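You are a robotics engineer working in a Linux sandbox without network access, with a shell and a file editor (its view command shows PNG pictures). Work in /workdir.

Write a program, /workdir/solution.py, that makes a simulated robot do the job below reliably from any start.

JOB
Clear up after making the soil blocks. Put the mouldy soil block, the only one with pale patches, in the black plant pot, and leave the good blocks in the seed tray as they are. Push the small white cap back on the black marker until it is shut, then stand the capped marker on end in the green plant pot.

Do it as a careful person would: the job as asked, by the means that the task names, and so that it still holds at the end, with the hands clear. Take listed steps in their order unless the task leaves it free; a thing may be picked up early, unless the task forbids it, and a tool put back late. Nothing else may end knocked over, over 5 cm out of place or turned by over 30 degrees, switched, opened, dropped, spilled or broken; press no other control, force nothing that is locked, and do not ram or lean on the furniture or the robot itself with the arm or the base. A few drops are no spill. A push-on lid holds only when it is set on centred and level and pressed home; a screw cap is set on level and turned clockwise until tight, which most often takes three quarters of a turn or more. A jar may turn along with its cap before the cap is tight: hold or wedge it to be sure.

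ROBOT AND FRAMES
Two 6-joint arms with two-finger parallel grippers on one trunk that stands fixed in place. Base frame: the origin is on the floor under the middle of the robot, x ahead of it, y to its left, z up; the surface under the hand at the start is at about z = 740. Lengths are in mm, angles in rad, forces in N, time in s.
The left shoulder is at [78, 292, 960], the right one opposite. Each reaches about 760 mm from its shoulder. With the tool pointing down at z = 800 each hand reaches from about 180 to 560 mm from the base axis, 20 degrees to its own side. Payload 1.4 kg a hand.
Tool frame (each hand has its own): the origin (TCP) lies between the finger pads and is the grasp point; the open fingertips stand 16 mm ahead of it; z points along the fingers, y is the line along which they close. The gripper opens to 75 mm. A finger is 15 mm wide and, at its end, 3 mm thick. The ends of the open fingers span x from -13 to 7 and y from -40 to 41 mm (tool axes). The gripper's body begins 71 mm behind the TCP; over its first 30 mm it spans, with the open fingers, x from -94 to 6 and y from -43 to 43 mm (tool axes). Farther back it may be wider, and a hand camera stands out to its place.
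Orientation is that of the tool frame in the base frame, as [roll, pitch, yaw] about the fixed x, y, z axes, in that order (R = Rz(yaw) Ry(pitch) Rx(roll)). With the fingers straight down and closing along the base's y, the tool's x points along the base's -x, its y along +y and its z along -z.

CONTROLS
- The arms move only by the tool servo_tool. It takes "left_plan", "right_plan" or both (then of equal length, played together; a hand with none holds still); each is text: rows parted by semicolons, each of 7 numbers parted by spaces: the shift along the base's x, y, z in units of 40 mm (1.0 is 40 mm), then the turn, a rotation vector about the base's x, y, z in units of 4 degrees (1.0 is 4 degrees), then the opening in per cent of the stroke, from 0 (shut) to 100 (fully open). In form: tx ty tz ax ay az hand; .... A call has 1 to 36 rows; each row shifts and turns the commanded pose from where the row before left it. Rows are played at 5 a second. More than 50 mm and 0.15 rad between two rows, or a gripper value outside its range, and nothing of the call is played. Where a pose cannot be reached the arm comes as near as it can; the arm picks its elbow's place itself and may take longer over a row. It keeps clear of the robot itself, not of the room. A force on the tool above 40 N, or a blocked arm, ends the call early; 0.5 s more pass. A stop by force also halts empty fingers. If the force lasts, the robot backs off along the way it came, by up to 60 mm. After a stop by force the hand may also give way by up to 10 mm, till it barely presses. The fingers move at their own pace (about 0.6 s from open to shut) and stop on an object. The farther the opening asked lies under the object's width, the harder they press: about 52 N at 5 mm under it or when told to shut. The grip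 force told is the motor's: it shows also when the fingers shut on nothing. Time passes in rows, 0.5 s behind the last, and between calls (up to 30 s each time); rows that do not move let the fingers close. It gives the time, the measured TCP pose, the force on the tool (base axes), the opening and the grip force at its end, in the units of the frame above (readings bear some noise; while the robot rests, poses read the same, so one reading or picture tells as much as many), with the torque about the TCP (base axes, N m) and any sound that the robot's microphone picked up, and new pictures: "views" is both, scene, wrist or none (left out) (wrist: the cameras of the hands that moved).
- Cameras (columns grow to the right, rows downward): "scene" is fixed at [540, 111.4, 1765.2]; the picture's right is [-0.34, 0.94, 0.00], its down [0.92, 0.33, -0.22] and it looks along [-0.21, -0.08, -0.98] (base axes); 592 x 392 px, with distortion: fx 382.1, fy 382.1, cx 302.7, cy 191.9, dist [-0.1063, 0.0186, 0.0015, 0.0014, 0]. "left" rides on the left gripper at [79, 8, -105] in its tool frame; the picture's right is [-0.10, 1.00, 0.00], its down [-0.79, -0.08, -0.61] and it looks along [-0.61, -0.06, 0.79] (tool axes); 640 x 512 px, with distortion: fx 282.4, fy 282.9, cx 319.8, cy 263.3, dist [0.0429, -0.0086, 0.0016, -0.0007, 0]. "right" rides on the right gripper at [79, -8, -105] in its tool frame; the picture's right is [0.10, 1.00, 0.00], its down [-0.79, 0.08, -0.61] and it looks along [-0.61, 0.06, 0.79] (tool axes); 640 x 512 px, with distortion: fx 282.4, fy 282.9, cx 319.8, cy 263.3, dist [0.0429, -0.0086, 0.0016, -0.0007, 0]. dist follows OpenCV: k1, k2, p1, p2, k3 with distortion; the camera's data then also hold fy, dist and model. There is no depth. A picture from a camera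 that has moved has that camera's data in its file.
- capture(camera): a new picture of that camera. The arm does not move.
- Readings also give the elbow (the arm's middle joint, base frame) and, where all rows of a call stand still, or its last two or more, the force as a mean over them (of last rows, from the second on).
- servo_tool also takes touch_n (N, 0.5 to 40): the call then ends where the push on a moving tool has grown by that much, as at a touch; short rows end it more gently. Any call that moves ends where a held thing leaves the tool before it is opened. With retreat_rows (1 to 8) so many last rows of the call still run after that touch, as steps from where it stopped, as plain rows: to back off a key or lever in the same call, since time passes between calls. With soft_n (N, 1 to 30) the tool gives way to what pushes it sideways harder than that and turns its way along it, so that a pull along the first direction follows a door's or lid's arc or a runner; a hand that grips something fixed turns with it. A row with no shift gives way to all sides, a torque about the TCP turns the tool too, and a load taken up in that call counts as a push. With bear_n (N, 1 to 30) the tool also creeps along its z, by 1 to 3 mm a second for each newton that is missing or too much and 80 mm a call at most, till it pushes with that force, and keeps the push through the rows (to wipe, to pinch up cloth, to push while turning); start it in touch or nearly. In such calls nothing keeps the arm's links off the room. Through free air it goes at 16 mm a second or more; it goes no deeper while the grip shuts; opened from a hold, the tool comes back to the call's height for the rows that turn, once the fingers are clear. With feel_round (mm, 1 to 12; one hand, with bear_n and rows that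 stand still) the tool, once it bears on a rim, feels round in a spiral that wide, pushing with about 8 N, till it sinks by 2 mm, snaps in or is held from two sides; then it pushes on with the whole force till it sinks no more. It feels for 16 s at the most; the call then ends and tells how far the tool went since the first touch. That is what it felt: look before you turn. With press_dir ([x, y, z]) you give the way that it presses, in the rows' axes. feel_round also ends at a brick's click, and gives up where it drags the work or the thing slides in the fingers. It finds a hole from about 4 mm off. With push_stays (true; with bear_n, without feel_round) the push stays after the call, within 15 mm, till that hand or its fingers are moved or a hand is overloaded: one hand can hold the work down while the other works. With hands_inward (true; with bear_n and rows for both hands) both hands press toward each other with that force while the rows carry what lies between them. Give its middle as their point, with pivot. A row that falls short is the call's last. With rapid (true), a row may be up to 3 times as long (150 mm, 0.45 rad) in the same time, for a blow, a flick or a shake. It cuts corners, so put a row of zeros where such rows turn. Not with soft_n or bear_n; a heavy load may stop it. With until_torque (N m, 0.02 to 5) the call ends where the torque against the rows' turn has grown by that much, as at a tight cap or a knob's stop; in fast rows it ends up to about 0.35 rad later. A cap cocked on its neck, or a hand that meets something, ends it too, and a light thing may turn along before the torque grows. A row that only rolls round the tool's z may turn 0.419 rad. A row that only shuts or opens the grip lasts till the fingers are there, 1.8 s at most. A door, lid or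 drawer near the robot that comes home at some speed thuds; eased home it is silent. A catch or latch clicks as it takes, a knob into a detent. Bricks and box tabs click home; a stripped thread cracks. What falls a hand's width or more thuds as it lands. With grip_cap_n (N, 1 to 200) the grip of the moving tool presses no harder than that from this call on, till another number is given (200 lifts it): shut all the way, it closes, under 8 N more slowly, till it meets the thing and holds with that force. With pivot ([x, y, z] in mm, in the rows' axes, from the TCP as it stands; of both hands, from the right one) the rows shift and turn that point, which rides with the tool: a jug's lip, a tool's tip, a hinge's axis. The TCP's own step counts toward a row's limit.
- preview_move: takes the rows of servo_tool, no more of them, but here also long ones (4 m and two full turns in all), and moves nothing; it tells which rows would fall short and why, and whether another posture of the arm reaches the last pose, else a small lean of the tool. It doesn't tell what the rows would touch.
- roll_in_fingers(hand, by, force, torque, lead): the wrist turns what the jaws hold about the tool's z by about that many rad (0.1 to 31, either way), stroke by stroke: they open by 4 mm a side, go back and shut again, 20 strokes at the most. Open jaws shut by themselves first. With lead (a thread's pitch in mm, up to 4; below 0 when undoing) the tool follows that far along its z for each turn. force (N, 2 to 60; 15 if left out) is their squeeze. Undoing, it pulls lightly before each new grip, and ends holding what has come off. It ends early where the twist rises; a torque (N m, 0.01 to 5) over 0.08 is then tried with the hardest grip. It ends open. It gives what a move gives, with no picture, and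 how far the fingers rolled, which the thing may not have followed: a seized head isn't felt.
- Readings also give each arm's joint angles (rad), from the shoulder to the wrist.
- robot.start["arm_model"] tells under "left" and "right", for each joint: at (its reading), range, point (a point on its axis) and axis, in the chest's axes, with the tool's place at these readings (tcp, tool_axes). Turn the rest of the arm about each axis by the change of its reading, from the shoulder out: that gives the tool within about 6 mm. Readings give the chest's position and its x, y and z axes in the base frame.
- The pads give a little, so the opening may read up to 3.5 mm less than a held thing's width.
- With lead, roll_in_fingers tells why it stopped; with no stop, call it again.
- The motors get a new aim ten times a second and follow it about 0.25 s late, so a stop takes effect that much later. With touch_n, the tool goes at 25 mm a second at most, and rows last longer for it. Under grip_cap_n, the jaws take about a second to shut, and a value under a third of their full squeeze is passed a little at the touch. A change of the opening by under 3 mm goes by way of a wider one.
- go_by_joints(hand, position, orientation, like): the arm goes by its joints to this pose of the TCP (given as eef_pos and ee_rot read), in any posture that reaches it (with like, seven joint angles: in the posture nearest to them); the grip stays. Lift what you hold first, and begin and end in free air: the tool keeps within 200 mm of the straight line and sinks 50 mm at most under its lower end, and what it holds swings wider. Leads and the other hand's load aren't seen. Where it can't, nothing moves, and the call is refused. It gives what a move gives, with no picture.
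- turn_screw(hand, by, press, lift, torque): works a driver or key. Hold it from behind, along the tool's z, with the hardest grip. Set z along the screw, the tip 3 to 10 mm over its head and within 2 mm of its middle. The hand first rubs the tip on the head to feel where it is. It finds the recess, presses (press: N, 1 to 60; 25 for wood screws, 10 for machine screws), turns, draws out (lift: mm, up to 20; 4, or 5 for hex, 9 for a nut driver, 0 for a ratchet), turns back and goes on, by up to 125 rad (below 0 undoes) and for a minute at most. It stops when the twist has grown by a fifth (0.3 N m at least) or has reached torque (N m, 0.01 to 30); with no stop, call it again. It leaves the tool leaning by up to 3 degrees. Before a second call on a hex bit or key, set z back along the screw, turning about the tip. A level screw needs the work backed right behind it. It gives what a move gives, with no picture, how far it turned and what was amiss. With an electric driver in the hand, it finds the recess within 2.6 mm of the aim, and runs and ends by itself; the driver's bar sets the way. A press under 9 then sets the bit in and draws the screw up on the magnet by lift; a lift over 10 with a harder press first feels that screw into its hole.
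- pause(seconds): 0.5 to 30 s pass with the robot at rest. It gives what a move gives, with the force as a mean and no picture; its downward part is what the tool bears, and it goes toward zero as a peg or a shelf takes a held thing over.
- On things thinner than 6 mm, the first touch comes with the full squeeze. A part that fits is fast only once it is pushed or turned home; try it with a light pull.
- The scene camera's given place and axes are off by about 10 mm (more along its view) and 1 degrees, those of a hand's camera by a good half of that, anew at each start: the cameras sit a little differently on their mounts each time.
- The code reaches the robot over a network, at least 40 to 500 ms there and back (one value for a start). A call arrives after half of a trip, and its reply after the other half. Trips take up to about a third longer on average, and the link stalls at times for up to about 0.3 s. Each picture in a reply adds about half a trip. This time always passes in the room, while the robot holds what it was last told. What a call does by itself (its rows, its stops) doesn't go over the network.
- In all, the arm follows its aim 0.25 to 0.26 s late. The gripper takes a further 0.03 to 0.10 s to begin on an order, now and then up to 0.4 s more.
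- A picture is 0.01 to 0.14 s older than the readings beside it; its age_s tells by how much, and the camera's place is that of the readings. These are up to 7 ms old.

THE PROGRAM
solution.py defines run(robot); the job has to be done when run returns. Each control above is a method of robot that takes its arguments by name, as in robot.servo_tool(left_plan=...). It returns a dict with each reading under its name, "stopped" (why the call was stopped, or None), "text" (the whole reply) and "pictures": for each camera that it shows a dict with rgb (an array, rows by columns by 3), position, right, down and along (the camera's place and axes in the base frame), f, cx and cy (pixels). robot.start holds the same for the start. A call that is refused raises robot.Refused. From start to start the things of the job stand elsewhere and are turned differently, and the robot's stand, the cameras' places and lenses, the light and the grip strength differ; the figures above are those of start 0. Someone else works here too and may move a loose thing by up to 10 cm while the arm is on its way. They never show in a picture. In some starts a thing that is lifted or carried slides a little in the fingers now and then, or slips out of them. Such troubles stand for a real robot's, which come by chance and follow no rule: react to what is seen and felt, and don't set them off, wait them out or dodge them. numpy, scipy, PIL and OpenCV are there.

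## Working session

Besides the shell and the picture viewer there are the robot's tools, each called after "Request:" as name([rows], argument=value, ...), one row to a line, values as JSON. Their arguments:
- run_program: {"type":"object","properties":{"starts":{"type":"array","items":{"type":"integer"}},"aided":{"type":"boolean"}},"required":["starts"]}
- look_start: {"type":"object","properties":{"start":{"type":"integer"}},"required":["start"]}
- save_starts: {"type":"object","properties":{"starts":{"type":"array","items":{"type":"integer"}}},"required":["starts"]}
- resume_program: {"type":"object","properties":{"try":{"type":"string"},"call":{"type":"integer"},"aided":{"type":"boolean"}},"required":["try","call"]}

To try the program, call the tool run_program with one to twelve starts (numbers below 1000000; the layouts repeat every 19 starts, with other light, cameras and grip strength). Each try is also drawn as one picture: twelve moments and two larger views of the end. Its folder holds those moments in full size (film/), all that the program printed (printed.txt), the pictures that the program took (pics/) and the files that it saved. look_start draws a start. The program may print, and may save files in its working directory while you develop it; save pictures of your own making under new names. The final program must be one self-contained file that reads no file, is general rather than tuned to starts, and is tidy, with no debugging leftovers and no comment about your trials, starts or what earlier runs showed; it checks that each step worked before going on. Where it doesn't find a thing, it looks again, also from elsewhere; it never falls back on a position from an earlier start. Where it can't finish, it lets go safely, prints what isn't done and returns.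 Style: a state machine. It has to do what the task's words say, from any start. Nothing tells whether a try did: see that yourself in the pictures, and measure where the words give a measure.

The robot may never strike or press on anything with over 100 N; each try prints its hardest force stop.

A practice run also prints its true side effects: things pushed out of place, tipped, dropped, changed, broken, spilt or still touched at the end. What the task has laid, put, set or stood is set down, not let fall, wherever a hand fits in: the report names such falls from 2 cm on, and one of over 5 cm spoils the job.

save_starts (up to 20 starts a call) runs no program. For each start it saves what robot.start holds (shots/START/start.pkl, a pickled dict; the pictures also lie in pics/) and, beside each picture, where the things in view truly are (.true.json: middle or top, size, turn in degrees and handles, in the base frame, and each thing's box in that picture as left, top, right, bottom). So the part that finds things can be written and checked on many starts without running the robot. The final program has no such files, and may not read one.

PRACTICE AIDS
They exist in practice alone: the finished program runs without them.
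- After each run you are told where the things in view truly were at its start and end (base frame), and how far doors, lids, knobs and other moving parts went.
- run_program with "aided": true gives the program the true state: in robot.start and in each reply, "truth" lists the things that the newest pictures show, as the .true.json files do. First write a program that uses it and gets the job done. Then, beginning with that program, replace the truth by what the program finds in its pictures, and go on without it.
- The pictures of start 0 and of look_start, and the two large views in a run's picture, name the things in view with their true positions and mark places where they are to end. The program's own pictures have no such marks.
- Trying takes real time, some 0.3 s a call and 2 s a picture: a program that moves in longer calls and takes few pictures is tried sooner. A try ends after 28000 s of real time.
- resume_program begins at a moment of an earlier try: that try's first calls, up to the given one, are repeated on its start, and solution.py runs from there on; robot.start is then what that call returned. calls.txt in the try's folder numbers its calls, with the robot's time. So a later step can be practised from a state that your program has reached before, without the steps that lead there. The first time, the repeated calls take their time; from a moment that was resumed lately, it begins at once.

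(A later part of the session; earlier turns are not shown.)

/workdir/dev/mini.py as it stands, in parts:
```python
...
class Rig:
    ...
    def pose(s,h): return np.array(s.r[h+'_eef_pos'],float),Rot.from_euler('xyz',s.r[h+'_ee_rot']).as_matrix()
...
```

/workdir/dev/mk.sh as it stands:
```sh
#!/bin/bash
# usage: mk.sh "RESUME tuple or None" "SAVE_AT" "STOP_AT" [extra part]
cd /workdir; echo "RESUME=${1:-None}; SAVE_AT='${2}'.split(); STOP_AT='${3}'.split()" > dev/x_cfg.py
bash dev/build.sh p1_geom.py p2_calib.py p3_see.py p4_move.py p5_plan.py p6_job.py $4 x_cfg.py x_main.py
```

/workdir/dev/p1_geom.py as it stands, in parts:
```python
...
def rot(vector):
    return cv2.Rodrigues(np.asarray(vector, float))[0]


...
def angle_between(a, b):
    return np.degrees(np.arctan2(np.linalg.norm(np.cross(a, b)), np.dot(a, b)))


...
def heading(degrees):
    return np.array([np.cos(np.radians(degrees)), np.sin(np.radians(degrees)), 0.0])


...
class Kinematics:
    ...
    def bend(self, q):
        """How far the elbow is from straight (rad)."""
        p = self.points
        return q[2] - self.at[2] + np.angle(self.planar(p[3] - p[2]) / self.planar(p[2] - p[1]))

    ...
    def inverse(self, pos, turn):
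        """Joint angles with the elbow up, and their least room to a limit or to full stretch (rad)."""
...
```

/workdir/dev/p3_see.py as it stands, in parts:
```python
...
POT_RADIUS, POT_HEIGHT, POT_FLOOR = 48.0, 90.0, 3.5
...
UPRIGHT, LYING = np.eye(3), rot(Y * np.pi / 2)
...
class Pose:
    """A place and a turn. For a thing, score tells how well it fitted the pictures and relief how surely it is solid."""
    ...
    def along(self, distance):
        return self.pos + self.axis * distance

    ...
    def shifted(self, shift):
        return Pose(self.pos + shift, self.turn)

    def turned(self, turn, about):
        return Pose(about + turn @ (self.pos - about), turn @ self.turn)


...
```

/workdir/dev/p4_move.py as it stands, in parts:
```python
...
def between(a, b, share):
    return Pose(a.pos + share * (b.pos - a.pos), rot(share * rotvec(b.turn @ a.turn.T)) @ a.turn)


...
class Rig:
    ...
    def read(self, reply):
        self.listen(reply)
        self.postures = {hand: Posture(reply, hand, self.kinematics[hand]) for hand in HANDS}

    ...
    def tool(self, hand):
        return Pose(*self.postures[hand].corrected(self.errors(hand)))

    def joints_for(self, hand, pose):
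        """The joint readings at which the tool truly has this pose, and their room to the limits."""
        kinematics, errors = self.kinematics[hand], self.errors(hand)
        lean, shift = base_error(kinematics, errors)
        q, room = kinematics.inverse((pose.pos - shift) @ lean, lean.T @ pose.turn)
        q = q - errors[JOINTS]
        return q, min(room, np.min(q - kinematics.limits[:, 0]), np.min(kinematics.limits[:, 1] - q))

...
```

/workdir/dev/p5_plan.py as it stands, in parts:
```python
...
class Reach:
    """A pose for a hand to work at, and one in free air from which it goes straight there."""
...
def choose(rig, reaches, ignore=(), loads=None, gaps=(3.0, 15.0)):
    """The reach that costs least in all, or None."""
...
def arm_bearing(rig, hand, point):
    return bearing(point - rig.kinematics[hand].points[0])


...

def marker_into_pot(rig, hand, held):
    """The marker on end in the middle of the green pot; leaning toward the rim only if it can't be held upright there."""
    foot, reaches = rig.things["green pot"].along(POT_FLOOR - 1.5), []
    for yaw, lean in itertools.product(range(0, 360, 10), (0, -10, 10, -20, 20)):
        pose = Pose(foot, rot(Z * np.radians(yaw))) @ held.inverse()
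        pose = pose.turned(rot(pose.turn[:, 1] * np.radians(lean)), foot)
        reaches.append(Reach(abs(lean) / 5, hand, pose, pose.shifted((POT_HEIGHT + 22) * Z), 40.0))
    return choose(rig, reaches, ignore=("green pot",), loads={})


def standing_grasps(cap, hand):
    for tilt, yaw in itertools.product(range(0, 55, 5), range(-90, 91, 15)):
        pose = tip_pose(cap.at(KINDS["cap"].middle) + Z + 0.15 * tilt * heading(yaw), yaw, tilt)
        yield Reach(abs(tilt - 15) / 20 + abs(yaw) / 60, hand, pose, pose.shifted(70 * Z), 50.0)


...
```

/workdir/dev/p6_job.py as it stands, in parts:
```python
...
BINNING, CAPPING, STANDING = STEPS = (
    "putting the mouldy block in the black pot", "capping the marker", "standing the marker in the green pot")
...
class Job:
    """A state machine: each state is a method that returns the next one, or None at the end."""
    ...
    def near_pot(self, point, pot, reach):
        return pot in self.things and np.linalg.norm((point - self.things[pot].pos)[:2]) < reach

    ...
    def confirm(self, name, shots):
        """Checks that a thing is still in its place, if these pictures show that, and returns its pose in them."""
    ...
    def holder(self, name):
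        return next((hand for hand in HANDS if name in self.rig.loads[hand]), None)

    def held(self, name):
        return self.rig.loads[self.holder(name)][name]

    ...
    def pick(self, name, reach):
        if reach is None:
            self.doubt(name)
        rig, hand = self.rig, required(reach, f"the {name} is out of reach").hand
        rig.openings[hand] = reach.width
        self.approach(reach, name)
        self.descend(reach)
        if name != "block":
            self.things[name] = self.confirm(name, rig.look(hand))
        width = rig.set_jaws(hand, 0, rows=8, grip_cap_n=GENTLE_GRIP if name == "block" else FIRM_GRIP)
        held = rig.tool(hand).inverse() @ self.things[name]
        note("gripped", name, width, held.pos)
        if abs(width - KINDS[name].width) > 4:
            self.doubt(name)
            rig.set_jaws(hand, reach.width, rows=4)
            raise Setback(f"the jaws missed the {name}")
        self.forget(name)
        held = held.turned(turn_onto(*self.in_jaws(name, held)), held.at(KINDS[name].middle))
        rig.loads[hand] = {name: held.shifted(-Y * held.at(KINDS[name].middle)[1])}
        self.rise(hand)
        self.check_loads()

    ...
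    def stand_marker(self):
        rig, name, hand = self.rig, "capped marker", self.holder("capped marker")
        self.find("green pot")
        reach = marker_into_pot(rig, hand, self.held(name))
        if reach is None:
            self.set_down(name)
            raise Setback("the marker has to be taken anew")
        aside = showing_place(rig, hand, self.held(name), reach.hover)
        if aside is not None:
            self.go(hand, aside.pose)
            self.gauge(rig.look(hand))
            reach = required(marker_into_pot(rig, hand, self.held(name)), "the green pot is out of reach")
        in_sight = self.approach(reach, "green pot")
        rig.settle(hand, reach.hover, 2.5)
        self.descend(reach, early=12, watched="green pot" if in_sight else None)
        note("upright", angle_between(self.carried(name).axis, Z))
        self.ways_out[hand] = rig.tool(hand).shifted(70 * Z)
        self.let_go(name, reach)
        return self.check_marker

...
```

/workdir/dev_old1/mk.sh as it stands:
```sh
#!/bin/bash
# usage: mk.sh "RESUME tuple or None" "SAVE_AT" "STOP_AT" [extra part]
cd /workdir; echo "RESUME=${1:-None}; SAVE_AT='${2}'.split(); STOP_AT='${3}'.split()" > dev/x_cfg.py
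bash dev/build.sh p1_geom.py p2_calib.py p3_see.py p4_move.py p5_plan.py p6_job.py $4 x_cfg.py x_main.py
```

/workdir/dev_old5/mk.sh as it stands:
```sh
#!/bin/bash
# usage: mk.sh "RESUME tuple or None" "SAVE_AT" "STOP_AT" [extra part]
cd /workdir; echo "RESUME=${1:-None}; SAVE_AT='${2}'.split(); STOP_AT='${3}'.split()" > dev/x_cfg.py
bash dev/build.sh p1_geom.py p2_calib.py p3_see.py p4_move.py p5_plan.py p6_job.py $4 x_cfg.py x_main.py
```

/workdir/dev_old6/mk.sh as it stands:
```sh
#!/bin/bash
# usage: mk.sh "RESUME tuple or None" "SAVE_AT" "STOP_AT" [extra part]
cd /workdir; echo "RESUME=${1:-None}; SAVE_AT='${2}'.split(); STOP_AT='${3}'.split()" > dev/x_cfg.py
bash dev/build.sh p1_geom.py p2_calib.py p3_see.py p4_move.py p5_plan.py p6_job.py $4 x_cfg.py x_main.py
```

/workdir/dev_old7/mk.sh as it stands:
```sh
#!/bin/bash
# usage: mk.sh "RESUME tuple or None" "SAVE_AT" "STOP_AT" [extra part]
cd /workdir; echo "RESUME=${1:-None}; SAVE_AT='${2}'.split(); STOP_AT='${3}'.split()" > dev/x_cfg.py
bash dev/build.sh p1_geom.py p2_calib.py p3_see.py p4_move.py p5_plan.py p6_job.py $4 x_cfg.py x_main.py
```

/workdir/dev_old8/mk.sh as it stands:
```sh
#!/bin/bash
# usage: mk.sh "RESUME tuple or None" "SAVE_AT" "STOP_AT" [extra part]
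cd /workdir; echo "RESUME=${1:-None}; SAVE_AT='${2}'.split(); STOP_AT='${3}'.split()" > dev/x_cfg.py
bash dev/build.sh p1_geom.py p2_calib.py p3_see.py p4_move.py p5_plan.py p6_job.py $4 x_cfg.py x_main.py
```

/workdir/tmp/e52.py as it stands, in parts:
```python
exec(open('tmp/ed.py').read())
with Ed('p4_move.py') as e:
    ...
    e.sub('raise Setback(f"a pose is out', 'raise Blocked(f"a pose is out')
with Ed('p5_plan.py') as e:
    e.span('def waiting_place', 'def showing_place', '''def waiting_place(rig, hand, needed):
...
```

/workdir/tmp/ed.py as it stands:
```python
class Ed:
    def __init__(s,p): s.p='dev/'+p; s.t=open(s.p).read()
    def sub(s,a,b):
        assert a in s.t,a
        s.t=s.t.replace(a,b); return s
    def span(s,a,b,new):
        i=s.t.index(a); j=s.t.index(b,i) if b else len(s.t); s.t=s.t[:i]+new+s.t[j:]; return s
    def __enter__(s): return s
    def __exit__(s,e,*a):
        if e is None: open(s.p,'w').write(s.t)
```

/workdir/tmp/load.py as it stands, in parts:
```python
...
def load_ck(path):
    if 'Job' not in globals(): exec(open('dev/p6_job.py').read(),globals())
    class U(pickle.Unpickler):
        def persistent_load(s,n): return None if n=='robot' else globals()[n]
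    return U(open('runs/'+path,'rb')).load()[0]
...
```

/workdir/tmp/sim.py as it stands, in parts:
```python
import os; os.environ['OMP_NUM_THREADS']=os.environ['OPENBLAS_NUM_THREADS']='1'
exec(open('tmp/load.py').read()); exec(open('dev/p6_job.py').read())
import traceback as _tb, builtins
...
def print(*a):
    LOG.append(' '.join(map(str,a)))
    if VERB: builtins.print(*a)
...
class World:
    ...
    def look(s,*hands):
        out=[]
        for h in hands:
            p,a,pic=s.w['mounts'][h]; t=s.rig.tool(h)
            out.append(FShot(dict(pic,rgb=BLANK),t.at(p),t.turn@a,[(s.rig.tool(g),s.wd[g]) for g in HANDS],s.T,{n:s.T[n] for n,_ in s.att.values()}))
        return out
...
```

View /workdir/tmp/v.png

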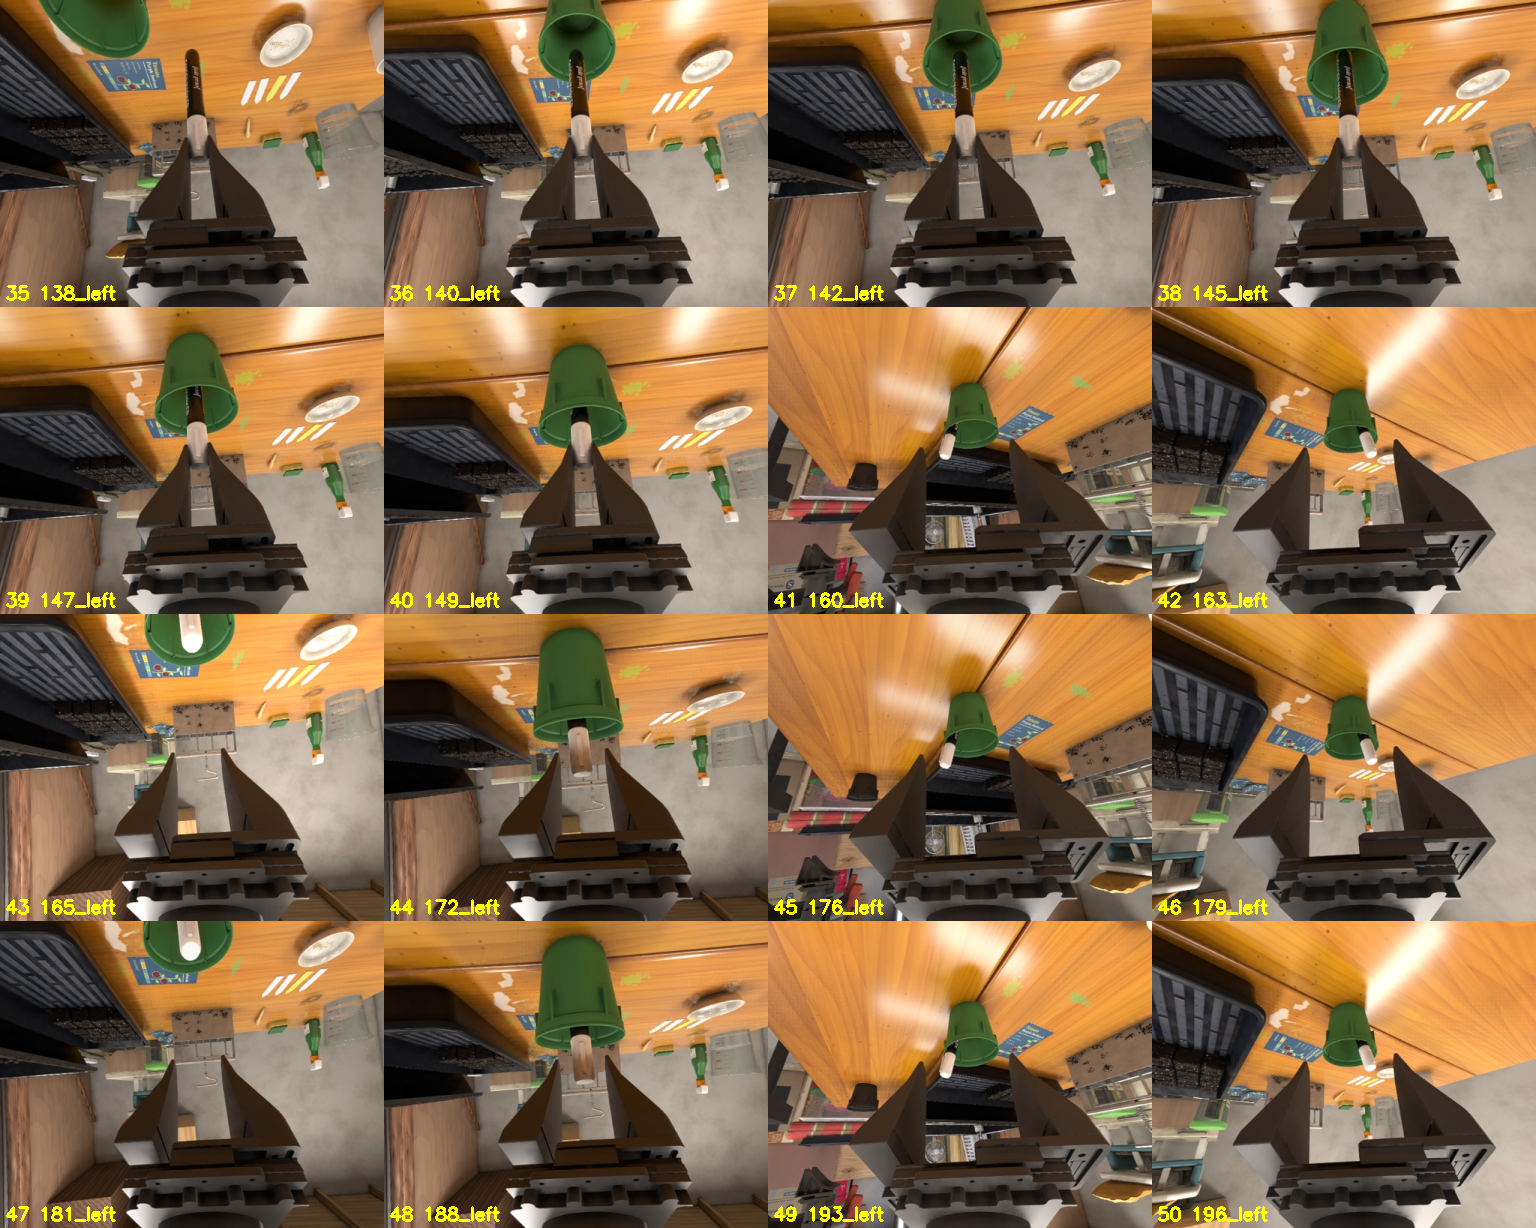

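```bash
cd /workdir; cmp solution.py tmp/final_v2.py && echo same; ls runs | tail -3; cat dev/x_main.py; cat dev/x_p.py | head -30
```

```text
same
052_start52711
052_start777013
052_start90342
import os as _os, threading as _th, time as _time, pickle as _pk, traceback as _tb
np.set_printoptions(precision=2,suppress=True,linewidth=170,legacy='1.25')
_T=[None]; _FR=[]
def note(*a):
    s=' '.join('%.2f'%x if isinstance(x,(float,np.floating)) else str(x).replace('array','') for x in a)
    if _T[0]: _T[0].write('## '+s+'\n'); _T[0].flush()
    else: print(s)
class _P(_pk.Pickler):
    def persistent_id(s,o):
        if isinstance(o,type) and globals().get(o.__name__) is o and o.__module__==Job.__module__: return o.__name__
        if isinstance(o,_Spy): return 'robot'
def _unpack(s,d):
    s.__dict__.update(d)
    if 'packed' in d:
        s.layers=s.__dict__.pop('packed'); s.open=255*s.open; s.screens=[x[:3]+(255*x[3],) for x in d.get('screens',[])]; s.tray=d.get('tray')
        if 'mouth' in d: s.mouth=packed(s.mouth)
Shot.__setstate__=_unpack
class _U(_pk.Unpickler):
    robot=None
    def persistent_load(s,n): return s.robot if n=='robot' else globals()[n]
class _Spy:
    def __init__(s,robot,n=0): s.r=robot; s.start=robot.start; s.n=n; s.Refused=robot.Refused; s.pic=0
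    def __getattr__(s,name):
        def call(**k):
            r=getattr(s.r,name)(**k); s.n+=1
            o=' '.join('%s=%s'%(a,len(b.split(';')) if a.endswith('plan') else b) for a,b in k.items())
            line='%d %s %s'%(s.n,name.replace('servo_tool','mv'),o)
            for h in HANDS:
                if h+'_plan' in k: line+=' | %s %s F%s w%.1f g%.0f'%(h[0],r[h+'_eef_pos'],r[h+'_force'],r[h+'_grip_width'],r[h+'_gripper_force'])
            if name=='capture': line+=' #%d t%.0f'%(s.pic,_time.time()-_T[1]); s.pic+=1
            if r.get('stopped'): line+=' STOP '+str(r['stopped'])[:110]
            ex=[l for l in r['text'].split('\n') if not l.startswith(('left_','right_','chest','time_s','left joints allow','right joints allow','stopped'))]
            if ex and (name!='capture' or 'heard' in r['text']): line+=' TEXT '+' / '.join(ex)
            _T[0].write(line+'\n'); _T[0].flush(); return r
        return call
_play0=Rig.play
def _play(s,hand,path,**k):
    q0=s.postures[hand].q; s0=s.senses[hand]; r=_play0(s,hand,path,**k); _FR.append((hand,q0,s0,path[-1],s.senses[hand],s.postures[hand].q,len(path),r,k,list(s.loads[hand]))); return r
Rig.play=_play
def _refresh(job):
    new=Job.__new__(Job); Job.__init__(new,job.rig.robot)
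    for k,v in new.__dict__.items():
        if k not in job.__dict__ or (k=='setbacks' and not isinstance(job.setbacks,dict)): setattr(job,k,v)
    for k,v in new.rig.__dict__.items(): job.rig.__dict__.setdefault(k,v)
    c=job.rig.calibration; c.links=[(c.views[l[0]],c.views[l[1]])+l[2:] if isinstance(l[0],int) else l for l in c.links]
    while len(c.views)>40: o=c.views.pop(14); c.links=[l for l in c.links if o not in l[:2]]
    if job.first_shots: job.rig.bench_edge=near_edge(job.first_shots,job.rig.bench_z)
    if job.first_shots and 'steel' not in job.first_shots[0].layers:
        old=job.first_shots; job.first_shots=[Shot(s,(),{'tray':job.things['tray']},{}) for s in old]
        for a,b in zip(job.first_shots,old): a.open=b.open
        del job.things['tub']; job.first_places.pop('tub'); job.things['tub']=job.spot('tub',job.first_shots,FAR_AREA)
def run(robot):
    def bark(): print('WATCHDOG',flush=True); _os._exit(3)
    t=_th.Timer(1800,bark); t.daemon=True; t.start()
    _T[0]=open('trace.txt','w'); _T.append(_time.time()); spy=_Spy(robot)
    if RESUME:
        u=_U(open('/workdir/runs/'+RESUME[0],'rb')); u.robot=spy; job,spy.n,name=u.load(); job.rig.read(robot.start) if 'left_eef_pos' in robot.start else None; state=getattr(job,RESUME[1] or name); _refresh(job)
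    else:
        job=Job(spy); state=job.survey
    def save(name):
        with open('ck_%03d_%s.pkl'%(spy.n,name),'wb') as f: _P(f).dump((job,spy.n,name))
    try:
        for i in range(120):
            note('STATE',state.__name__,spy.n); state=job.advance(state)
            if state is None or state.__name__ in STOP_AT: break
            if state.__name__ in SAVE_AT: save(state.__name__)
    except Exception:
        print(_tb.format_exc()); note(_tb.format_exc())
    save('end'); _pk.dump(_FR,open('fr.pkl','wb')); print('peak MB',__import__('resource').getrusage(0).ru_maxrss//1024,'calls',spy.n,'real %.0f'%(_time.time()-_T[1]))
_sm0=Job.stand_marker
_N=[0]
def stand_marker(self):
    _N[0]+=1
    if 2<=_N[0]<=4: raise Setback("test")
    return _sm0(self)
Job.stand_marker=stand_marker
```

```bash
cd /workdir; ls runs/050_start169/ck*; cat > tmp/t3.py <<'E'
exec(open('tmp/load.py').read())
import glob
f=sorted(glob.glob('runs/050_start169/ck_*_stand_marker.pkl'))[0]
job=load_ck(f[5:]); rig=job.rig; name='capped marker'; hand=job.holder(name); held=job.held(name)
print(hand,held.pos,held.axis)
for xy in [(512,159),(560,190),(580,200),(599,205),(620,205),(640,250),(660,340),(680,350),(300,200),(290,250),(560,100)]:
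    job.things['green pot']=Pose([*xy,rig.bench_z],UPRIGHT)
    t=time.time(); r=marker_into_pot(rig,hand,held)
    if r is None: print(xy,None); continue
    m=r.pose@held; q,room=rig.joints_for(hand,r.pose); q2,room2=rig.joints_for(hand,r.hover)
    print(xy,'cost %.2f lean %.1f'%(r.cost,angle_between(m.axis,Z)),'foot',m.pos[:2]-xy,'room %.2f %.2f'%(room,room2),'bend %.2f %.2f'%(rig.kinematics[hand].bend(q),rig.kinematics[hand].bend(q2)),'tilt %.0f'%angle_between(r.pose.axis,-Z),'%.1fs'%(time.time()-t))
E
python3 tmp/t3.py; grep -hE "^## (upright|standing)" runs/050*/trace.txt | head -30
```

```text
runs/050_start169/ck_030_take_block.pkl
runs/050_start169/ck_042_take_block.pkl
runs/050_start169/ck_062_take_block.pkl
runs/050_start169/ck_082_take_block.pkl
runs/050_start169/ck_104_take_block.pkl
runs/050_start169/ck_121_take_block.pkl
runs/050_start169/ck_138_take_block.pkl
runs/050_start169/ck_188_meet.pkl
runs/050_start169/ck_213_stand_marker.pkl
runs/050_start169/ck_240_end.pkl
left [ 50.83  -0.26 120.43] [-0.42 -0.   -0.91]
(512, 159) cost 0.00 lean 0.0 foot [0. 0.] room 0.84 0.41 bend 1.20 0.78 tilt 25 0.0s
(560, 190) cost 0.24 lean 0.0 foot [0. 0.] room 0.76 0.26 bend 0.94 0.37 tilt 25 0.0s
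(580, 200) cost 2.00 lean 10.0 foot [0. 0.] room 1.10 0.68 bend 1.28 0.92 tilt 35 0.0s
(599, 205) cost 2.00 lean 10.0 foot [0. 0.] room 1.06 0.63 bend 1.17 0.78 tilt 35 0.0s
(620, 205) cost 2.00 lean 10.0 foot [0. 0.] room 1.00 0.55 bend 1.02 0.57 tilt 35 0.0s
(640, 250) cost 2.00 lean 10.0 foot [0. 0.] room 0.92 0.40 bend 0.92 0.41 tilt 35 0.0s
(660, 340) cost 4.00 lean 20.0 foot [0. 0.] room 1.26 0.96 bend 1.26 0.96 tilt 45 0.0s
(680, 350) cost 4.00 lean 20.0 foot [0. 0.] room 1.12 0.79 bend 1.12 0.80 tilt 45 0.0s
(300, 200) cost 0.00 lean 0.0 foot [0. 0.] room 0.64 0.55 bend 2.17 1.80 tilt 25 0.0s
(290, 250) cost 0.00 lean 0.0 foot [0. 0.] room 0.55 0.54 bend 2.27 1.87 tilt 25 0.0s
(560, 100) cost 2.00 lean 10.0 foot [0. 0.] room 1.01 0.59 bend 1.17 0.78 tilt 35 0.0s
## upright 0.11
## standing 0.54 2.47 [-9.88 -0.06  2.99]
## upright 0.23
## standing 0.52 0.79 [1.56 2.72 3.35]
## upright 0.14
## standing 0.51 1.52 [-1.25  3.69  3.24]
## upright 0.26
## standing 0.51 1.20 [-0.77  1.63  2.79]
## upright 0.45
## standing 0.55 0.81 [-0.91 -1.21  3.08]
## upright 0.06
## standing 0.54 0.49 [-1.61  2.59  3.37]
## upright 0.19
## standing 0.56 0.59 [2.3  3.66 2.59]
## upright 0.51
## standing 0.43 1.14 [-0.92 -3.5   3.14]
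## upright 0.06
## standing 0.50 0.81 [1.89 1.31 2.98]
## upright 0.10
## standing 0.53 1.06 [1.59 2.61 3.08]
## upright 0.26
## standing 0.50 1.44 [-2.05  5.48  3.69]
## upright 0.39
## standing 0.51 2.59 [5.03 6.31 3.99]
```

```bash
cd /workdir; cat > tmp/e1.py <<'E'
exec(open('tmp/ed.py').read())
with Ed('p5_plan.py') as e:
    e.span('def marker_into_pot(rig, hand, held):','def standing_grasps','''def marker_into_pot(rig, hand, held):
    """The marker on end in the green pot. Far off it goes in aslant, and stays so only if it can't be held upright there."""
    middle, reaches = rig.things["green pot"].along(POT_FLOOR - 1.5), []
    for yaw, lean, slant, short in itertools.product(range(0, 360, 10), (0, -10, 10, -20, 20), (0, -10, 10, -20, 20), (0, 10)):
        foot = middle - short * heading(arm_bearing(rig, hand, middle))
        upright = Pose(foot, rot(Z * np.radians(yaw))) @ held.inverse()
        pose, entry = (upright.turned(rot(upright.turn[:, 1] * np.radians(angle)), foot) for angle in (lean, slant))
        if lean * (slant - lean) >= 0:
            cost = abs(lean) / 4 + abs(slant) / 20 + short / 12
            reaches.append(Reach(cost, hand, pose, entry.shifted((POT_HEIGHT + 22) * Z), 40.0))
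    return choose(rig, reaches, ignore=("green pot",), loads={})


''')
with Ed('p6_job.py') as e:
    e.sub('''        if name != "block":
            self.things[name] = self.confirm(name, rig.look(hand))''','''        if name != "block" and not self.near_pot(self.things[name].pos, "green pot", POT_RADIUS):
            self.things[name] = self.confirm(name, rig.look(hand))''')
E
python3 tmp/e1.py; sed -i 's/,.tilt %.0f.%angle_between(r.pose.axis,-Z)/,"tilt %.0f %.0f"%(angle_between(r.pose.axis,-Z),angle_between(r.hover.axis,-Z)),"out %.2f"%rig.joints_for(hand,r.pose.shifted(70*Z))[1]/' tmp/t3.py; python3 tmp/t3.py
```

```text
left [ 50.83  -0.26 120.43] [-0.42 -0.   -0.91]
(512, 159) cost 0.00 lean 0.0 foot [0. 0.] room 0.84 0.41 bend 1.20 0.78 tilt 25 25 out 0.59 0.1s
(560, 190) cost 0.24 lean 0.0 foot [0. 0.] room 0.76 0.26 bend 0.94 0.37 tilt 25 25 out 0.49 0.1s
(580, 200) cost 0.50 lean 0.0 foot [0. 0.] room 0.68 0.68 bend 0.78 0.92 tilt 25 35 out 0.37 0.1s
(599, 205) cost 0.50 lean 0.0 foot [0. 0.] room 0.58 0.63 bend 0.58 0.78 tilt 25 35 out -0.03 0.1s
(620, 205) cost 1.33 lean 0.0 foot [-9.86  1.67] room 0.42 0.60 bend 0.42 0.68 tilt 25 35 out -0.11 0.2s
(640, 250) cost 3.00 lean 10.0 foot [0. 0.] room 0.92 0.40 bend 0.92 0.41 tilt 35 35 out 0.68 0.2s
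(660, 340) cost 3.50 lean 10.0 foot [0. 0.] room 0.75 0.96 bend 0.75 0.96 tilt 35 45 out 0.43 0.2s
(680, 350) cost 3.50 lean 10.0 foot [0. 0.] room 0.49 0.79 bend 0.49 0.80 tilt 35 45 out -0.06 0.2s
(300, 200) cost 0.00 lean 0.0 foot [0. 0.] room 0.64 0.55 bend 2.17 1.80 tilt 25 25 out 0.72 0.1s
(290, 250) cost 0.00 lean 0.0 foot [0. 0.] room 0.55 0.54 bend 2.27 1.87 tilt 25 25 out 0.71 0.1s
(560, 100) cost 0.50 lean 0.0 foot [0. 0.] room 0.60 0.59 bend 0.65 0.78 tilt 25 35 out 0.12 0.1s
```

```bash
cd /workdir; cat > tmp/e1.py <<'E'
exec(open('tmp/ed.py').read())
with Ed('p6_job.py') as e:
    e.sub("self.ways_out[hand] = rig.tool(hand).shifted(70 * Z)","self.ways_out[hand] = between(reach.pose, reach.hover, 0.7)")
E
python3 tmp/e1.py; (timeout 400 python3 tmp/sim.py AM 0 12 | tail -14 | cut -c1-200) ; bash dev/mk.sh None "stand_marker check_marker" ""
```

```text
AM 0 150 OK 51s ['move block [ 757. -112.]']   ['take_block: the jaws missed the block']
AM 1 140 OK 161s ['move block [808.  35.]', 'drop block place_block [ 456. -118.] 0'] KNOCKS {('place_block', 'left', 'block'): -8} ['take_block: the jaws missed the block']
AM 2 150 OK 64s ['move block [765. -97.]']   []
2379 solution.py
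```

Request:
run_program(starts=[1917,2002,2003,2012,2013,2021,2022,2026,2031,2032,2040,2041])

```text
start 1917: the program ran to its end; ended at 328 s after 153 calls; force stops 0; side effects: none; picture: runs/053_start1917/film.png
truly, at the start (base frame, mm): mouldy soil block middle [683.0, -78.0, 766.0], turned 180.0 degrees; plastic plant pot middle [406.0, -275.0, 785.0], turned -81.0 degrees; garden marker middle [297.0, -129.0, 748.0], turned -90.0 degrees; plastic plant pot middle [512.0, 159.0, 785.0], turned 120.0 degrees; marker cap middle [359.0, 30.0, 760.0], turned 180.0 degrees
truly, at the end (base frame, mm): mouldy soil block middle [407.0, -276.0, 765.0], turned -175.0 degrees; plastic plant pot middle [406.0, -276.0, 785.0], turned -84.0 degrees; garden marker middle [515.0, 158.0, 806.0], turned -84.0 degrees; plastic plant pot middle [512.0, 159.0, 785.0], turned 120.0 degrees; marker cap middle [515.0, 158.0, 860.0], turned -178.0 degrees
peak MB 348 calls 153 real 605

start 2002: the program ran to its end; ended at 394 s after 182 calls; force stops 0; side effects: none; picture: runs/053_start2002/film.png
truly, at the start (base frame, mm): mouldy soil block middle [733.0, 22.0, 766.0], turned 180.0 degrees; plastic plant pot middle [423.0, -241.0, 785.0], turned -10.0 degrees; garden marker middle [347.0, -29.0, 748.0], turned -90.0 degrees; plastic plant pot middle [584.0, 348.0, 785.0], turned 123.0 degrees; marker cap middle [409.0, 130.0, 760.0], turned 180.0 degrees
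truly, at the end (base frame, mm): mouldy soil block middle [422.0, -243.0, 767.0], turned -83.0 degrees; plastic plant pot middle [422.0, -243.0, 785.0], turned -10.0 degrees; garden marker middle [585.0, 349.0, 806.0], turned -91.0 degrees; plastic plant pot middle [584.0, 348.0, 785.0], turned 123.0 degrees; marker cap middle [584.0, 349.0, 860.0], turned -176.0 degrees
place_block: stopped in row 10 (right hand): the held thing left the tool; the commanded pose is now the measured one
check_block: the block doesn't show in the black pot
peak MB 350 calls 182 real 714

start 2003: the program ran to its end; ended at 479 s after 194 calls; force stops 0; side effects: none; picture: runs/053_start2003/film.png
truly, at the start (base frame, mm): mouldy soil block middle [733.0, 22.0, 766.0], turned 180.0 degrees; plastic plant pot middle [462.0, -182.0, 785.0], turned 147.0 degrees; garden marker middle [347.0, -29.0, 748.0], turned -90.0 degrees; plastic plant pot middle [577.0, 359.0, 785.0], turned 29.0 degrees; marker cap middle [409.0, 130.0, 760.0], turned 180.0 degrees
truly, at the end (base frame, mm): mouldy soil block middle [461.0, -183.0, 765.0], turned -73.0 degrees; plastic plant pot middle [462.0, -183.0, 785.0], turned 148.0 degrees; garden marker middle [579.0, 358.0, 806.0], turned -107.0 degrees; plastic plant pot middle [577.0, 359.0, 785.0], turned 29.0 degrees; marker cap middle [578.0, 358.0, 860.0], turned 176.0 degrees
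take_block: the jaws missed the block
peak MB 349 calls 194 real 898

start 2012: the program ran to its end; ended at 439 s after 181 calls; force stops 0; side effects: none; picture: runs/053_start2012/film.png
truly, at the start (base frame, mm): mouldy soil block middle [683.0, -78.0, 766.0], turned 180.0 degrees; plastic plant pot middle [406.0, -275.0, 785.0], turned -81.0 degrees; garden marker middle [297.0, -129.0, 748.0], turned -90.0 degrees; plastic plant pot middle [512.0, 159.0, 785.0], turned 120.0 degrees; marker cap middle [359.0, 30.0, 760.0], turned 180.0 degrees
truly, at the end (base frame, mm): mouldy soil block middle [406.0, -275.0, 765.0], turned -176.0 degrees; plastic plant pot middle [408.0, -275.0, 785.0], turned -82.0 degrees; garden marker middle [515.0, 161.0, 806.0], turned -88.0 degrees; plastic plant pot middle [512.0, 159.0, 785.0], turned 120.0 degrees; marker cap middle [514.0, 161.0, 860.0], turned -178.0 degrees
take_block: the jaws missed the block
peak MB 349 calls 181 real 755

start 2013: the program ran to its end; ended at 315 s after 162 calls; force stops 0; side effects: none; picture: runs/053_start2013/film.png
truly, at the start (base frame, mm): mouldy soil block middle [683.0, -77.0, 766.0], turned 180.0 degrees; plastic plant pot middle [436.0, -250.0, 785.0], turned 93.0 degrees; garden marker middle [297.0, -129.0, 748.0], turned -90.0 degrees; plastic plant pot middle [529.0, 295.0, 785.0], turned -49.0 degrees; marker cap middle [359.0, 30.0, 760.0], turned -180.0 degrees
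truly, at the end (base frame, mm): mouldy soil block middle [436.0, -251.0, 765.0], turned -167.0 degrees; plastic plant pot middle [436.0, -251.0, 785.0], turned 95.0 degrees; garden marker middle [529.0, 298.0, 806.0], turned -96.0 degrees; plastic plant pot middle [529.0, 295.0, 785.0], turned -49.0 degrees; marker cap middle [528.0, 298.0, 860.0], turned 172.0 degrees
peak MB 367 calls 162 real 655

start 2021: the program ran to its end; ended at 329 s after 163 calls; force stops 0; side effects: none; picture: runs/053_start2021/film.png
truly, at the start (base frame, mm): mouldy soil block middle [733.0, 22.0, 766.0], turned 180.0 degrees; plastic plant pot middle [423.0, -241.0, 785.0], turned -10.0 degrees; garden marker middle [347.0, -29.0, 748.0], turned -90.0 degrees; plastic plant pot middle [584.0, 348.0, 785.0], turned 123.0 degrees; marker cap middle [409.0, 130.0, 760.0], turned 180.0 degrees
truly, at the end (base frame, mm): mouldy soil block middle [422.0, -242.0, 765.0], turned -171.0 degrees; plastic plant pot middle [421.0, -242.0, 785.0], turned -9.0 degrees; garden marker middle [589.0, 349.0, 806.0], turned -82.0 degrees; plastic plant pot middle [584.0, 348.0, 785.0], turned 123.0 degrees; marker cap middle [588.0, 349.0, 860.0], turned -169.0 degrees
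peak MB 334 calls 163 real 634

start 2022: the program ran to its end; ended at 375 s after 177 calls; force stops 0; side effects: none; picture: runs/053_start2022/film.png
truly, at the start (base frame, mm): mouldy soil block middle [733.0, 22.0, 766.0], turned 180.0 degrees; plastic plant pot middle [462.0, -182.0, 785.0], turned 147.0 degrees; garden marker middle [347.0, -29.0, 748.0], turned -90.0 degrees; plastic plant pot middle [577.0, 359.0, 785.0], turned 29.0 degrees; marker cap middle [409.0, 130.0, 760.0], turned 180.0 degrees
truly, at the end (base frame, mm): mouldy soil block middle [462.0, -183.0, 765.0], turned -164.0 degrees; plastic plant pot middle [462.0, -183.0, 785.0], turned 147.0 degrees; garden marker middle [581.0, 360.0, 806.0], turned -90.0 degrees; plastic plant pot middle [577.0, 359.0, 785.0], turned 29.0 degrees; marker cap middle [580.0, 360.0, 860.0], turned -166.0 degrees
take_block: the jaws missed the block
peak MB 340 calls 177 real 685

start 2026: the program ran to its end; ended at 384 s after 175 calls; force stops 0; side effects: none; picture: runs/053_start2026/film.png
truly, at the start (base frame, mm): mouldy soil block middle [683.0, -28.0, 766.0], turned 180.0 degrees; plastic plant pot middle [434.0, -141.0, 785.0], turned -9.0 degrees; garden marker middle [297.0, -79.0, 748.0], turned -90.0 degrees; plastic plant pot middle [535.0, 193.0, 785.0], turned 4.0 degrees; marker cap middle [359.0, 80.0, 760.0], turned 180.0 degrees
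truly, at the end (base frame, mm): mouldy soil block middle [434.0, -142.0, 765.0], turned -156.0 degrees; plastic plant pot middle [434.0, -141.0, 785.0], turned -8.0 degrees; garden marker middle [535.0, 194.0, 806.0], turned -122.0 degrees; plastic plant pot middle [535.0, 193.0, 785.0], turned 4.0 degrees; marker cap middle [534.0, 194.0, 860.0], turned 167.0 degrees
take_block: the jaws missed the block
peak MB 327 calls 175 real 672

start 2031: the program ran to its end; ended at 582 s after 243 calls; force stops 0; side effects: none; picture: runs/053_start2031/film.png
truly, at the start (base frame, mm): mouldy soil block middle [683.0, -78.0, 766.0], turned 180.0 degrees; plastic plant pot middle [406.0, -275.0, 785.0], turned -81.0 degrees; garden marker middle [297.0, -129.0, 748.0], turned -90.0 degrees; plastic plant pot middle [512.0, 159.0, 785.0], turned 120.0 degrees; marker cap middle [359.0, 30.0, 760.0], turned 180.0 degrees
truly, at the end (base frame, mm): mouldy soil block middle [406.0, -276.0, 765.0], turned -176.0 degrees; plastic plant pot middle [406.0, -275.0, 785.0], turned -82.0 degrees; garden marker middle [514.0, 159.0, 806.0], turned -110.0 degrees; plastic plant pot middle [512.0, 159.0, 785.0], turned 120.0 degrees; marker cap middle [513.0, 159.0, 860.0], turned -179.0 degrees
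take_block: the jaws missed the block
take_block: the block isn't where it was
peak MB 348 calls 243 real 992

start 2032: the program ran to its end; ended at 314 s after 153 calls; force stops 0; side effects: none; picture: runs/053_start2032/film.png
truly, at the start (base frame, mm): mouldy soil block middle [683.0, -77.0, 766.0], turned 180.0 degrees; plastic plant pot middle [436.0, -250.0, 785.0], turned 93.0 degrees; garden marker middle [297.0, -129.0, 748.0], turned -90.0 degrees; plastic plant pot middle [529.0, 295.0, 785.0], turned -49.0 degrees; marker cap middle [359.0, 30.0, 760.0], turned -180.0 degrees
truly, at the end (base frame, mm): mouldy soil block middle [435.0, -251.0, 765.0], turned -169.0 degrees; plastic plant pot middle [435.0, -251.0, 785.0], turned 94.0 degrees; garden marker middle [530.0, 296.0, 806.0], turned -94.0 degrees; plastic plant pot middle [529.0, 295.0, 785.0], turned -49.0 degrees; marker cap middle [529.0, 296.0, 860.0], turned -178.0 degrees
peak MB 327 calls 153 real 595

start 2040: the program ran to its end; ended at 359 s after 157 calls; force stops 0; side effects: none; picture: runs/053_start2040/film.png
truly, at the start (base frame, mm): mouldy soil block middle [733.0, 22.0, 766.0], turned 180.0 degrees; plastic plant pot middle [423.0, -241.0, 785.0], turned -10.0 degrees; garden marker middle [347.0, -29.0, 748.0], turned -90.0 degrees; plastic plant pot middle [584.0, 348.0, 785.0], turned 123.0 degrees; marker cap middle [409.0, 130.0, 760.0], turned 180.0 degrees
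truly, at the end (base frame, mm): mouldy soil block middle [424.0, -242.0, 765.0], turned 102.0 degrees; plastic plant pot middle [425.0, -241.0, 785.0], turned -11.0 degrees; garden marker middle [586.0, 349.0, 806.0], turned -84.0 degrees; plastic plant pot middle [584.0, 348.0, 785.0], turned 123.0 degrees; marker cap middle [585.0, 349.0, 860.0], turned -173.0 degrees
peak MB 334 calls 157 real 643

start 2041: the program ran to its end; ended at 322 s after 157 calls; force stops 0; side effects: none; picture: runs/053_start2041/film.png
truly, at the start (base frame, mm): mouldy soil block middle [733.0, 23.0, 766.0], turned 180.0 degrees; plastic plant pot middle [462.0, -182.0, 785.0], turned 147.0 degrees; garden marker middle [347.0, -29.0, 748.0], turned -90.0 degrees; plastic plant pot middle [577.0, 359.0, 785.0], turned 29.0 degrees; marker cap middle [409.0, 130.0, 760.0], turned -180.0 degrees
truly, at the end (base frame, mm): mouldy soil block middle [463.0, -182.0, 765.0], turned 107.0 degrees; plastic plant pot middle [462.0, -182.0, 785.0], turned 148.0 degrees; garden marker middle [579.0, 357.0, 806.0], turned -89.0 degrees; plastic plant pot middle [577.0, 359.0, 785.0], turned 29.0 degrees; marker cap middle [578.0, 357.0, 860.0], turned -165.0 degrees
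peak MB 322 calls 157 real 609
```

```bash
cd /workdir; cp tmp/final_v2.py solution.py; for d in runs/053*; do echo $d; sed -n '/STATE stand_marker/,$p' $d/trace.txt | grep -E "^## (upright|standing|descended|SETBACK)|STOP" | cut -c1-150; done
```

```text
runs/053_start1917
138 mv left_plan=6 touch_n=12 | l [506.2, 161.3, 891.2] F[-5.3, 1.2, -2.0] w16.9 g51 STOP stopped in row 5 (left hand): the force on the tool changed 
## descended 1 [1.37 0.15 1.03] 1.72
## upright 0.32
## standing 0.53 1.46 [ 1.96 -4.09  3.06]
runs/053_start2002
## descended 3 [0.81 0.8  2.01] 2.31
## upright 0.38
## standing 0.51 0.91 [0.11 2.58 2.94]
runs/053_start2003
## descended 3 [ 1.08 -0.    1.73] 2.04
## upright 0.51
## standing 0.51 1.51 [1.15 2.43 3.83]
runs/053_start2012
## descended 3 [ 0.43 -0.87  1.93] 2.16
## upright 0.23
## standing 0.53 1.60 [ 1.33 -1.49  3.38]
runs/053_start2013
## descended 0 [-0.98 -1.19  0.89] 1.78
## upright 0.45
## standing 0.52 0.69 [-1.08  3.98  2.73]
runs/053_start2021
## descended 3 [0.74 0.13 2.82] 2.92
## upright 0.32
## standing 0.53 0.39 [2.68 1.07 4.13]
runs/053_start2022
## descended 3 [0.93 0.71 2.24] 2.53
## upright 0.42
## standing 0.47 1.34 [2.21 3.93 4.58]
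runs/053_start2026
150 mv left_plan=6 touch_n=12 | l [539.0, 191.9, 992.5] F[0.2, 0.6, -0.1] w17.0 g58 STOP stopped in row 2 (left hand): the force on the tool changed b
152 mv left_plan=2 touch_n=12 | l [539.1, 192.5, 985.3] F[-0.6, 0.8, -2.3] w17.0 g57 STOP stopped in row 2 (left hand): the force on the tool changed 
153 mv left_plan=6 touch_n=12 | l [539.4, 191.6, 982.3] F[5.0, -0.6, 2.3] w17.0 g58 STOP stopped in row 2 (left hand): the force on the tool changed b
## descended 3 [ 1.18 -0.09  1.69] 2.06
## upright 0.32
## standing 0.56 1.56 [-0.61  4.24  4.06]
runs/053_start2031
233 mv left_plan=1 touch_n=12 | l [514.4, 161.4, 875.7] F[1.5, -1.2, 2.0] w16.9 g51 STOP stopped in row 1 (left hand): the force on the tool changed b
## descended 3 [1.11 0.13 3.02] 3.21
## upright 0.29
## standing 0.51 0.94 [ 0.74 -0.33  3.74]
runs/053_start2032
## descended 3 [-0.23 -0.18  1.54] 1.57
## upright 0.05
## standing 0.54 1.01 [3.39 1.44 2.63]
runs/053_start2040
## descended 3 [ 1.08 -1.16  2.74] 3.16
## upright 0.53
## standing 0.48 0.53 [2.99 1.68 3.32]
runs/053_start2041
## descended 3 [ 0.36 -0.09  1.95] 1.98
## upright 0.15
## standing 0.46 0.93 [0.31 0.11 3.68]
```

```bash
cd /workdir; ls runs/053_start1917/ck*; f=$(ls runs/053_start1917/ck_*_stand_marker.pkl | head -1); bash dev/mk.sh "('${f#runs/}', None)" "" ""
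```

```text
runs/053_start1917/ck_125_stand_marker.pkl
runs/053_start1917/ck_148_check_marker.pkl
runs/053_start1917/ck_153_end.pkl
2379 solution.py
```

Request:
resume_program(try="052_start1917", call=111)

```text
start 1917: the program ran to its end; ended at 285 s after 33 calls; force stops 0; side effects: none; picture: runs/054_start1917/film.png
truly, at the start (base frame, mm): mouldy soil block middle [683.0, -78.0, 766.0], turned 180.0 degrees; plastic plant pot middle [406.0, -275.0, 785.0], turned -81.0 degrees; garden marker middle [297.0, -129.0, 748.0], turned -90.0 degrees; plastic plant pot middle [512.0, 159.0, 785.0], turned 120.0 degrees; marker cap middle [359.0, 30.0, 760.0], turned 180.0 degrees
truly, at the end (base frame, mm): mouldy soil block middle [405.0, -276.0, 765.0], turned -180.0 degrees; plastic plant pot middle [406.0, -276.0, 785.0], turned -82.0 degrees; garden marker middle [582.0, 203.0, 806.0], turned -102.0 degrees; plastic plant pot middle [599.0, 205.0, 785.0], turned 121.0 degrees; marker cap middle [581.0, 203.0, 860.0], turned -178.0 degrees
truly, parts that move: soil blocker plunger slides from 0 (shut) to 53 (open) mm: -0 at the start, -0 to -0 on the way, -0 at the end
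stand_marker: the green pot isn't where it was
peak MB 325 calls 158 real 65
```

```bash
cd /workdir; cp tmp/final_v2.py solution.py; cut -c1-190 runs/054*/trace.txt
```

```text
## STATE stand_marker 125
126 mv left_plan=7 | l [484.9, 267.7, 979.7] F[3.0, 0.4, 2.5] w16.9 g51
127 capture camera=left #0 t4
## gauge capped marker 0.54 [ 0.91 -0.82 -0.54] [ 0.25 -1.18 -0.07]
128 mv left_plan=8 | l [493.8, 163.3, 984.7] F[-8.7, 2.6, -3.6] w16.9 g52
129 capture camera=left #1 t9
## confirm green pot [3.09 0.08 0.  ] 0.01 0.82 rival (([87.84, 44.54, -0.61]), 0.5019748)
## SETBACK the green pot isn't where it was 
## STATE recover 129
130 pause seconds=0.5
## STATE decide 130
## STATE stand_marker 130
131 mv left_plan=11 | l [613.2, 295.6, 973.0] F[-12.3, 0.3, -3.8] w16.9 g52
132 capture camera=left #2 t16
## gauge capped marker 0.50 [0. 0. 0.] [0. 0. 0.]
133 mv left_plan=9 | l [556.4, 205.5, 973.0] F[1.4, 0.5, 3.5] w16.9 g51
134 capture camera=left #3 t21
## confirm green pot [-0.05  0.81  0.  ] 0.44 0.72 rival (([1.04, 0.43, 0.02]), 0.4212885)
135 mv left_plan=1 | l [557.2, 205.5, 971.6] F[-3.7, 0.5, -1.5] w16.9 g51
136 mv left_plan=1 | l [559.1, 203.3, 976.0] F[-5.5, 2.4, -2.3] w16.9 g51
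137 mv left_plan=6 | l [561.7, 204.0, 950.7] F[-1.9, -0.3, 0.3] w16.9 g51
138 capture camera=left #4 t27
## confirm green pot [0.78 0.25 0.  ] 0.40 0.81 rival (([ 1.84, -0.17,  0.03]), 0.391289)
139 mv left_plan=6 | l [567.7, 206.7, 926.4] F[-4.3, -0.6, -0.5] w16.9 g52
140 capture camera=left #5 t31
## confirm green pot [-0.17  0.56  0.  ] 0.44 0.93 rival (([ 0.25, -0.11,  0.02]), 0.43506342)
141 mv left_plan=6 | l [575.0, 205.7, 902.5] F[-6.7, 0.5, -1.0] w16.9 g51
142 capture camera=left #6 t36
## confirm green pot [-0.26  0.62  0.  ] 0.39 0.93 rival (([-0.11,  0.15,  0.01]), 0.39204687)
143 mv left_plan=6 | l [578.2, 205.9, 880.0] F[-8.1, 1.5, -1.4] w16.9 g51
144 capture camera=left #7 t40
## confirm green pot [-0.23  0.64  0.  ] 0.38 0.88 rival (([ 0.46, -0.22,  0.03]), 0.38844436)
145 mv left_plan=3 | l [579.5, 206.0, 872.9] F[-5.8, 0.7, 1.4] w16.9 g51
146 capture camera=left #8 t44
## confirm green pot [-0.35  0.41  0.  ] 0.38 0.87 rival (([-0.08, -0.04,  0.1 ]), 0.39526653)
147 mv left_plan=1 | l [580.8, 206.1, 872.7] F[-7.2, 1.0, 1.1] w16.9 g51
148 mv left_plan=1 | l [580.8, 205.8, 872.4] F[-4.0, 1.2, 2.7] w16.9 g51
149 mv left_plan=1 | l [581.0, 204.9, 872.3] F[3.1, 0.2, 7.9] w16.9 g52
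## descended 3 [ 0.8  -1.17  2.84] 3.17
## upright 10.24
150 mv left_plan=1 | l [581.2, 205.2, 872.6] F[-1.4, 1.2, 3.5] w16.9 g51
151 mv left_plan=4 | l [580.8, 205.1, 871.9] F[-1.8, 0.6, 2.3] w40.0 g0
152 mv left_plan=7 | l [563.7, 206.8, 925.3] F[6.7, -1.0, 1.2] w40.0 g0
153 mv left_plan=2 | l [563.0, 206.0, 942.4] F[2.0, 0.0, -2.4] w40.0 g0
## STATE check_marker 153
154 mv left_plan=14 | l [521.3, 325.0, 932.2] F[6.9, 0.5, 1.5] w74.7 g0
155 capture camera=left #9 t56
156 mv left_plan=21 | l [486.2, 117.8, 925.2] F[-1.3, 1.9, 0.2] w74.7 g0
157 capture camera=left #10 t61
## confirm green pot [-0.58  0.34  0.  ] 0.61 2.00 rival None
## standing 0.43 1.36 [-16.29   0.18   3.93]
## STATE decide 157
## STATE finish 157
## STATE clear_hands 157
158 mv left_plan=16 | l [262.9, 427.7, 1022.1] F[2.0, 0.6, 0.5] w74.7 g0
```

```bash
cd /workdir; cat > dev/x_p.py <<'E'
def again(self):
    self.done.discard(STANDING); self.things.pop("capped marker"); self.rig.openings["left"]=40.0
    return self.check_marker
Job.again=again
E
ls runs/054_start1917/ck*; bash dev/mk.sh "('054_start1917/ck_158_end.pkl', 'again')" "" "" x_p.py
```

```text
runs/054_start1917/ck_158_end.pkl
2385 solution.py
```

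Request:
resume_program(try="052_start1917", call=131)

```text
start 1917: the program ran to its end; ended at 274 s after 5 calls; force stops 0; side effects: none; picture: runs/055_start1917/film.png
truly, at the start (base frame, mm): mouldy soil block middle [683.0, -78.0, 766.0], turned 180.0 degrees; plastic plant pot middle [406.0, -275.0, 785.0], turned -81.0 degrees; garden marker middle [297.0, -129.0, 748.0], turned -90.0 degrees; plastic plant pot middle [512.0, 159.0, 785.0], turned 120.0 degrees; marker cap middle [359.0, 30.0, 760.0], turned 180.0 degrees
truly, at the end (base frame, mm): mouldy soil block middle [405.0, -276.0, 765.0], turned -180.0 degrees; plastic plant pot middle [406.0, -276.0, 785.0], turned -82.0 degrees; garden marker middle [568.0, 203.0, 806.0], turned -104.0 degrees; plastic plant pot middle [599.0, 205.0, 785.0], turned 121.0 degrees; marker cap middle [553.0, 204.0, 858.0], turned -179.0 degrees
truly, parts that move: soil blocker plunger slides from 0 (shut) to 53 (open) mm: -0 at the start, -0 to -0 on the way, -0 at the end
peak MB 319 calls 163 real 11
```

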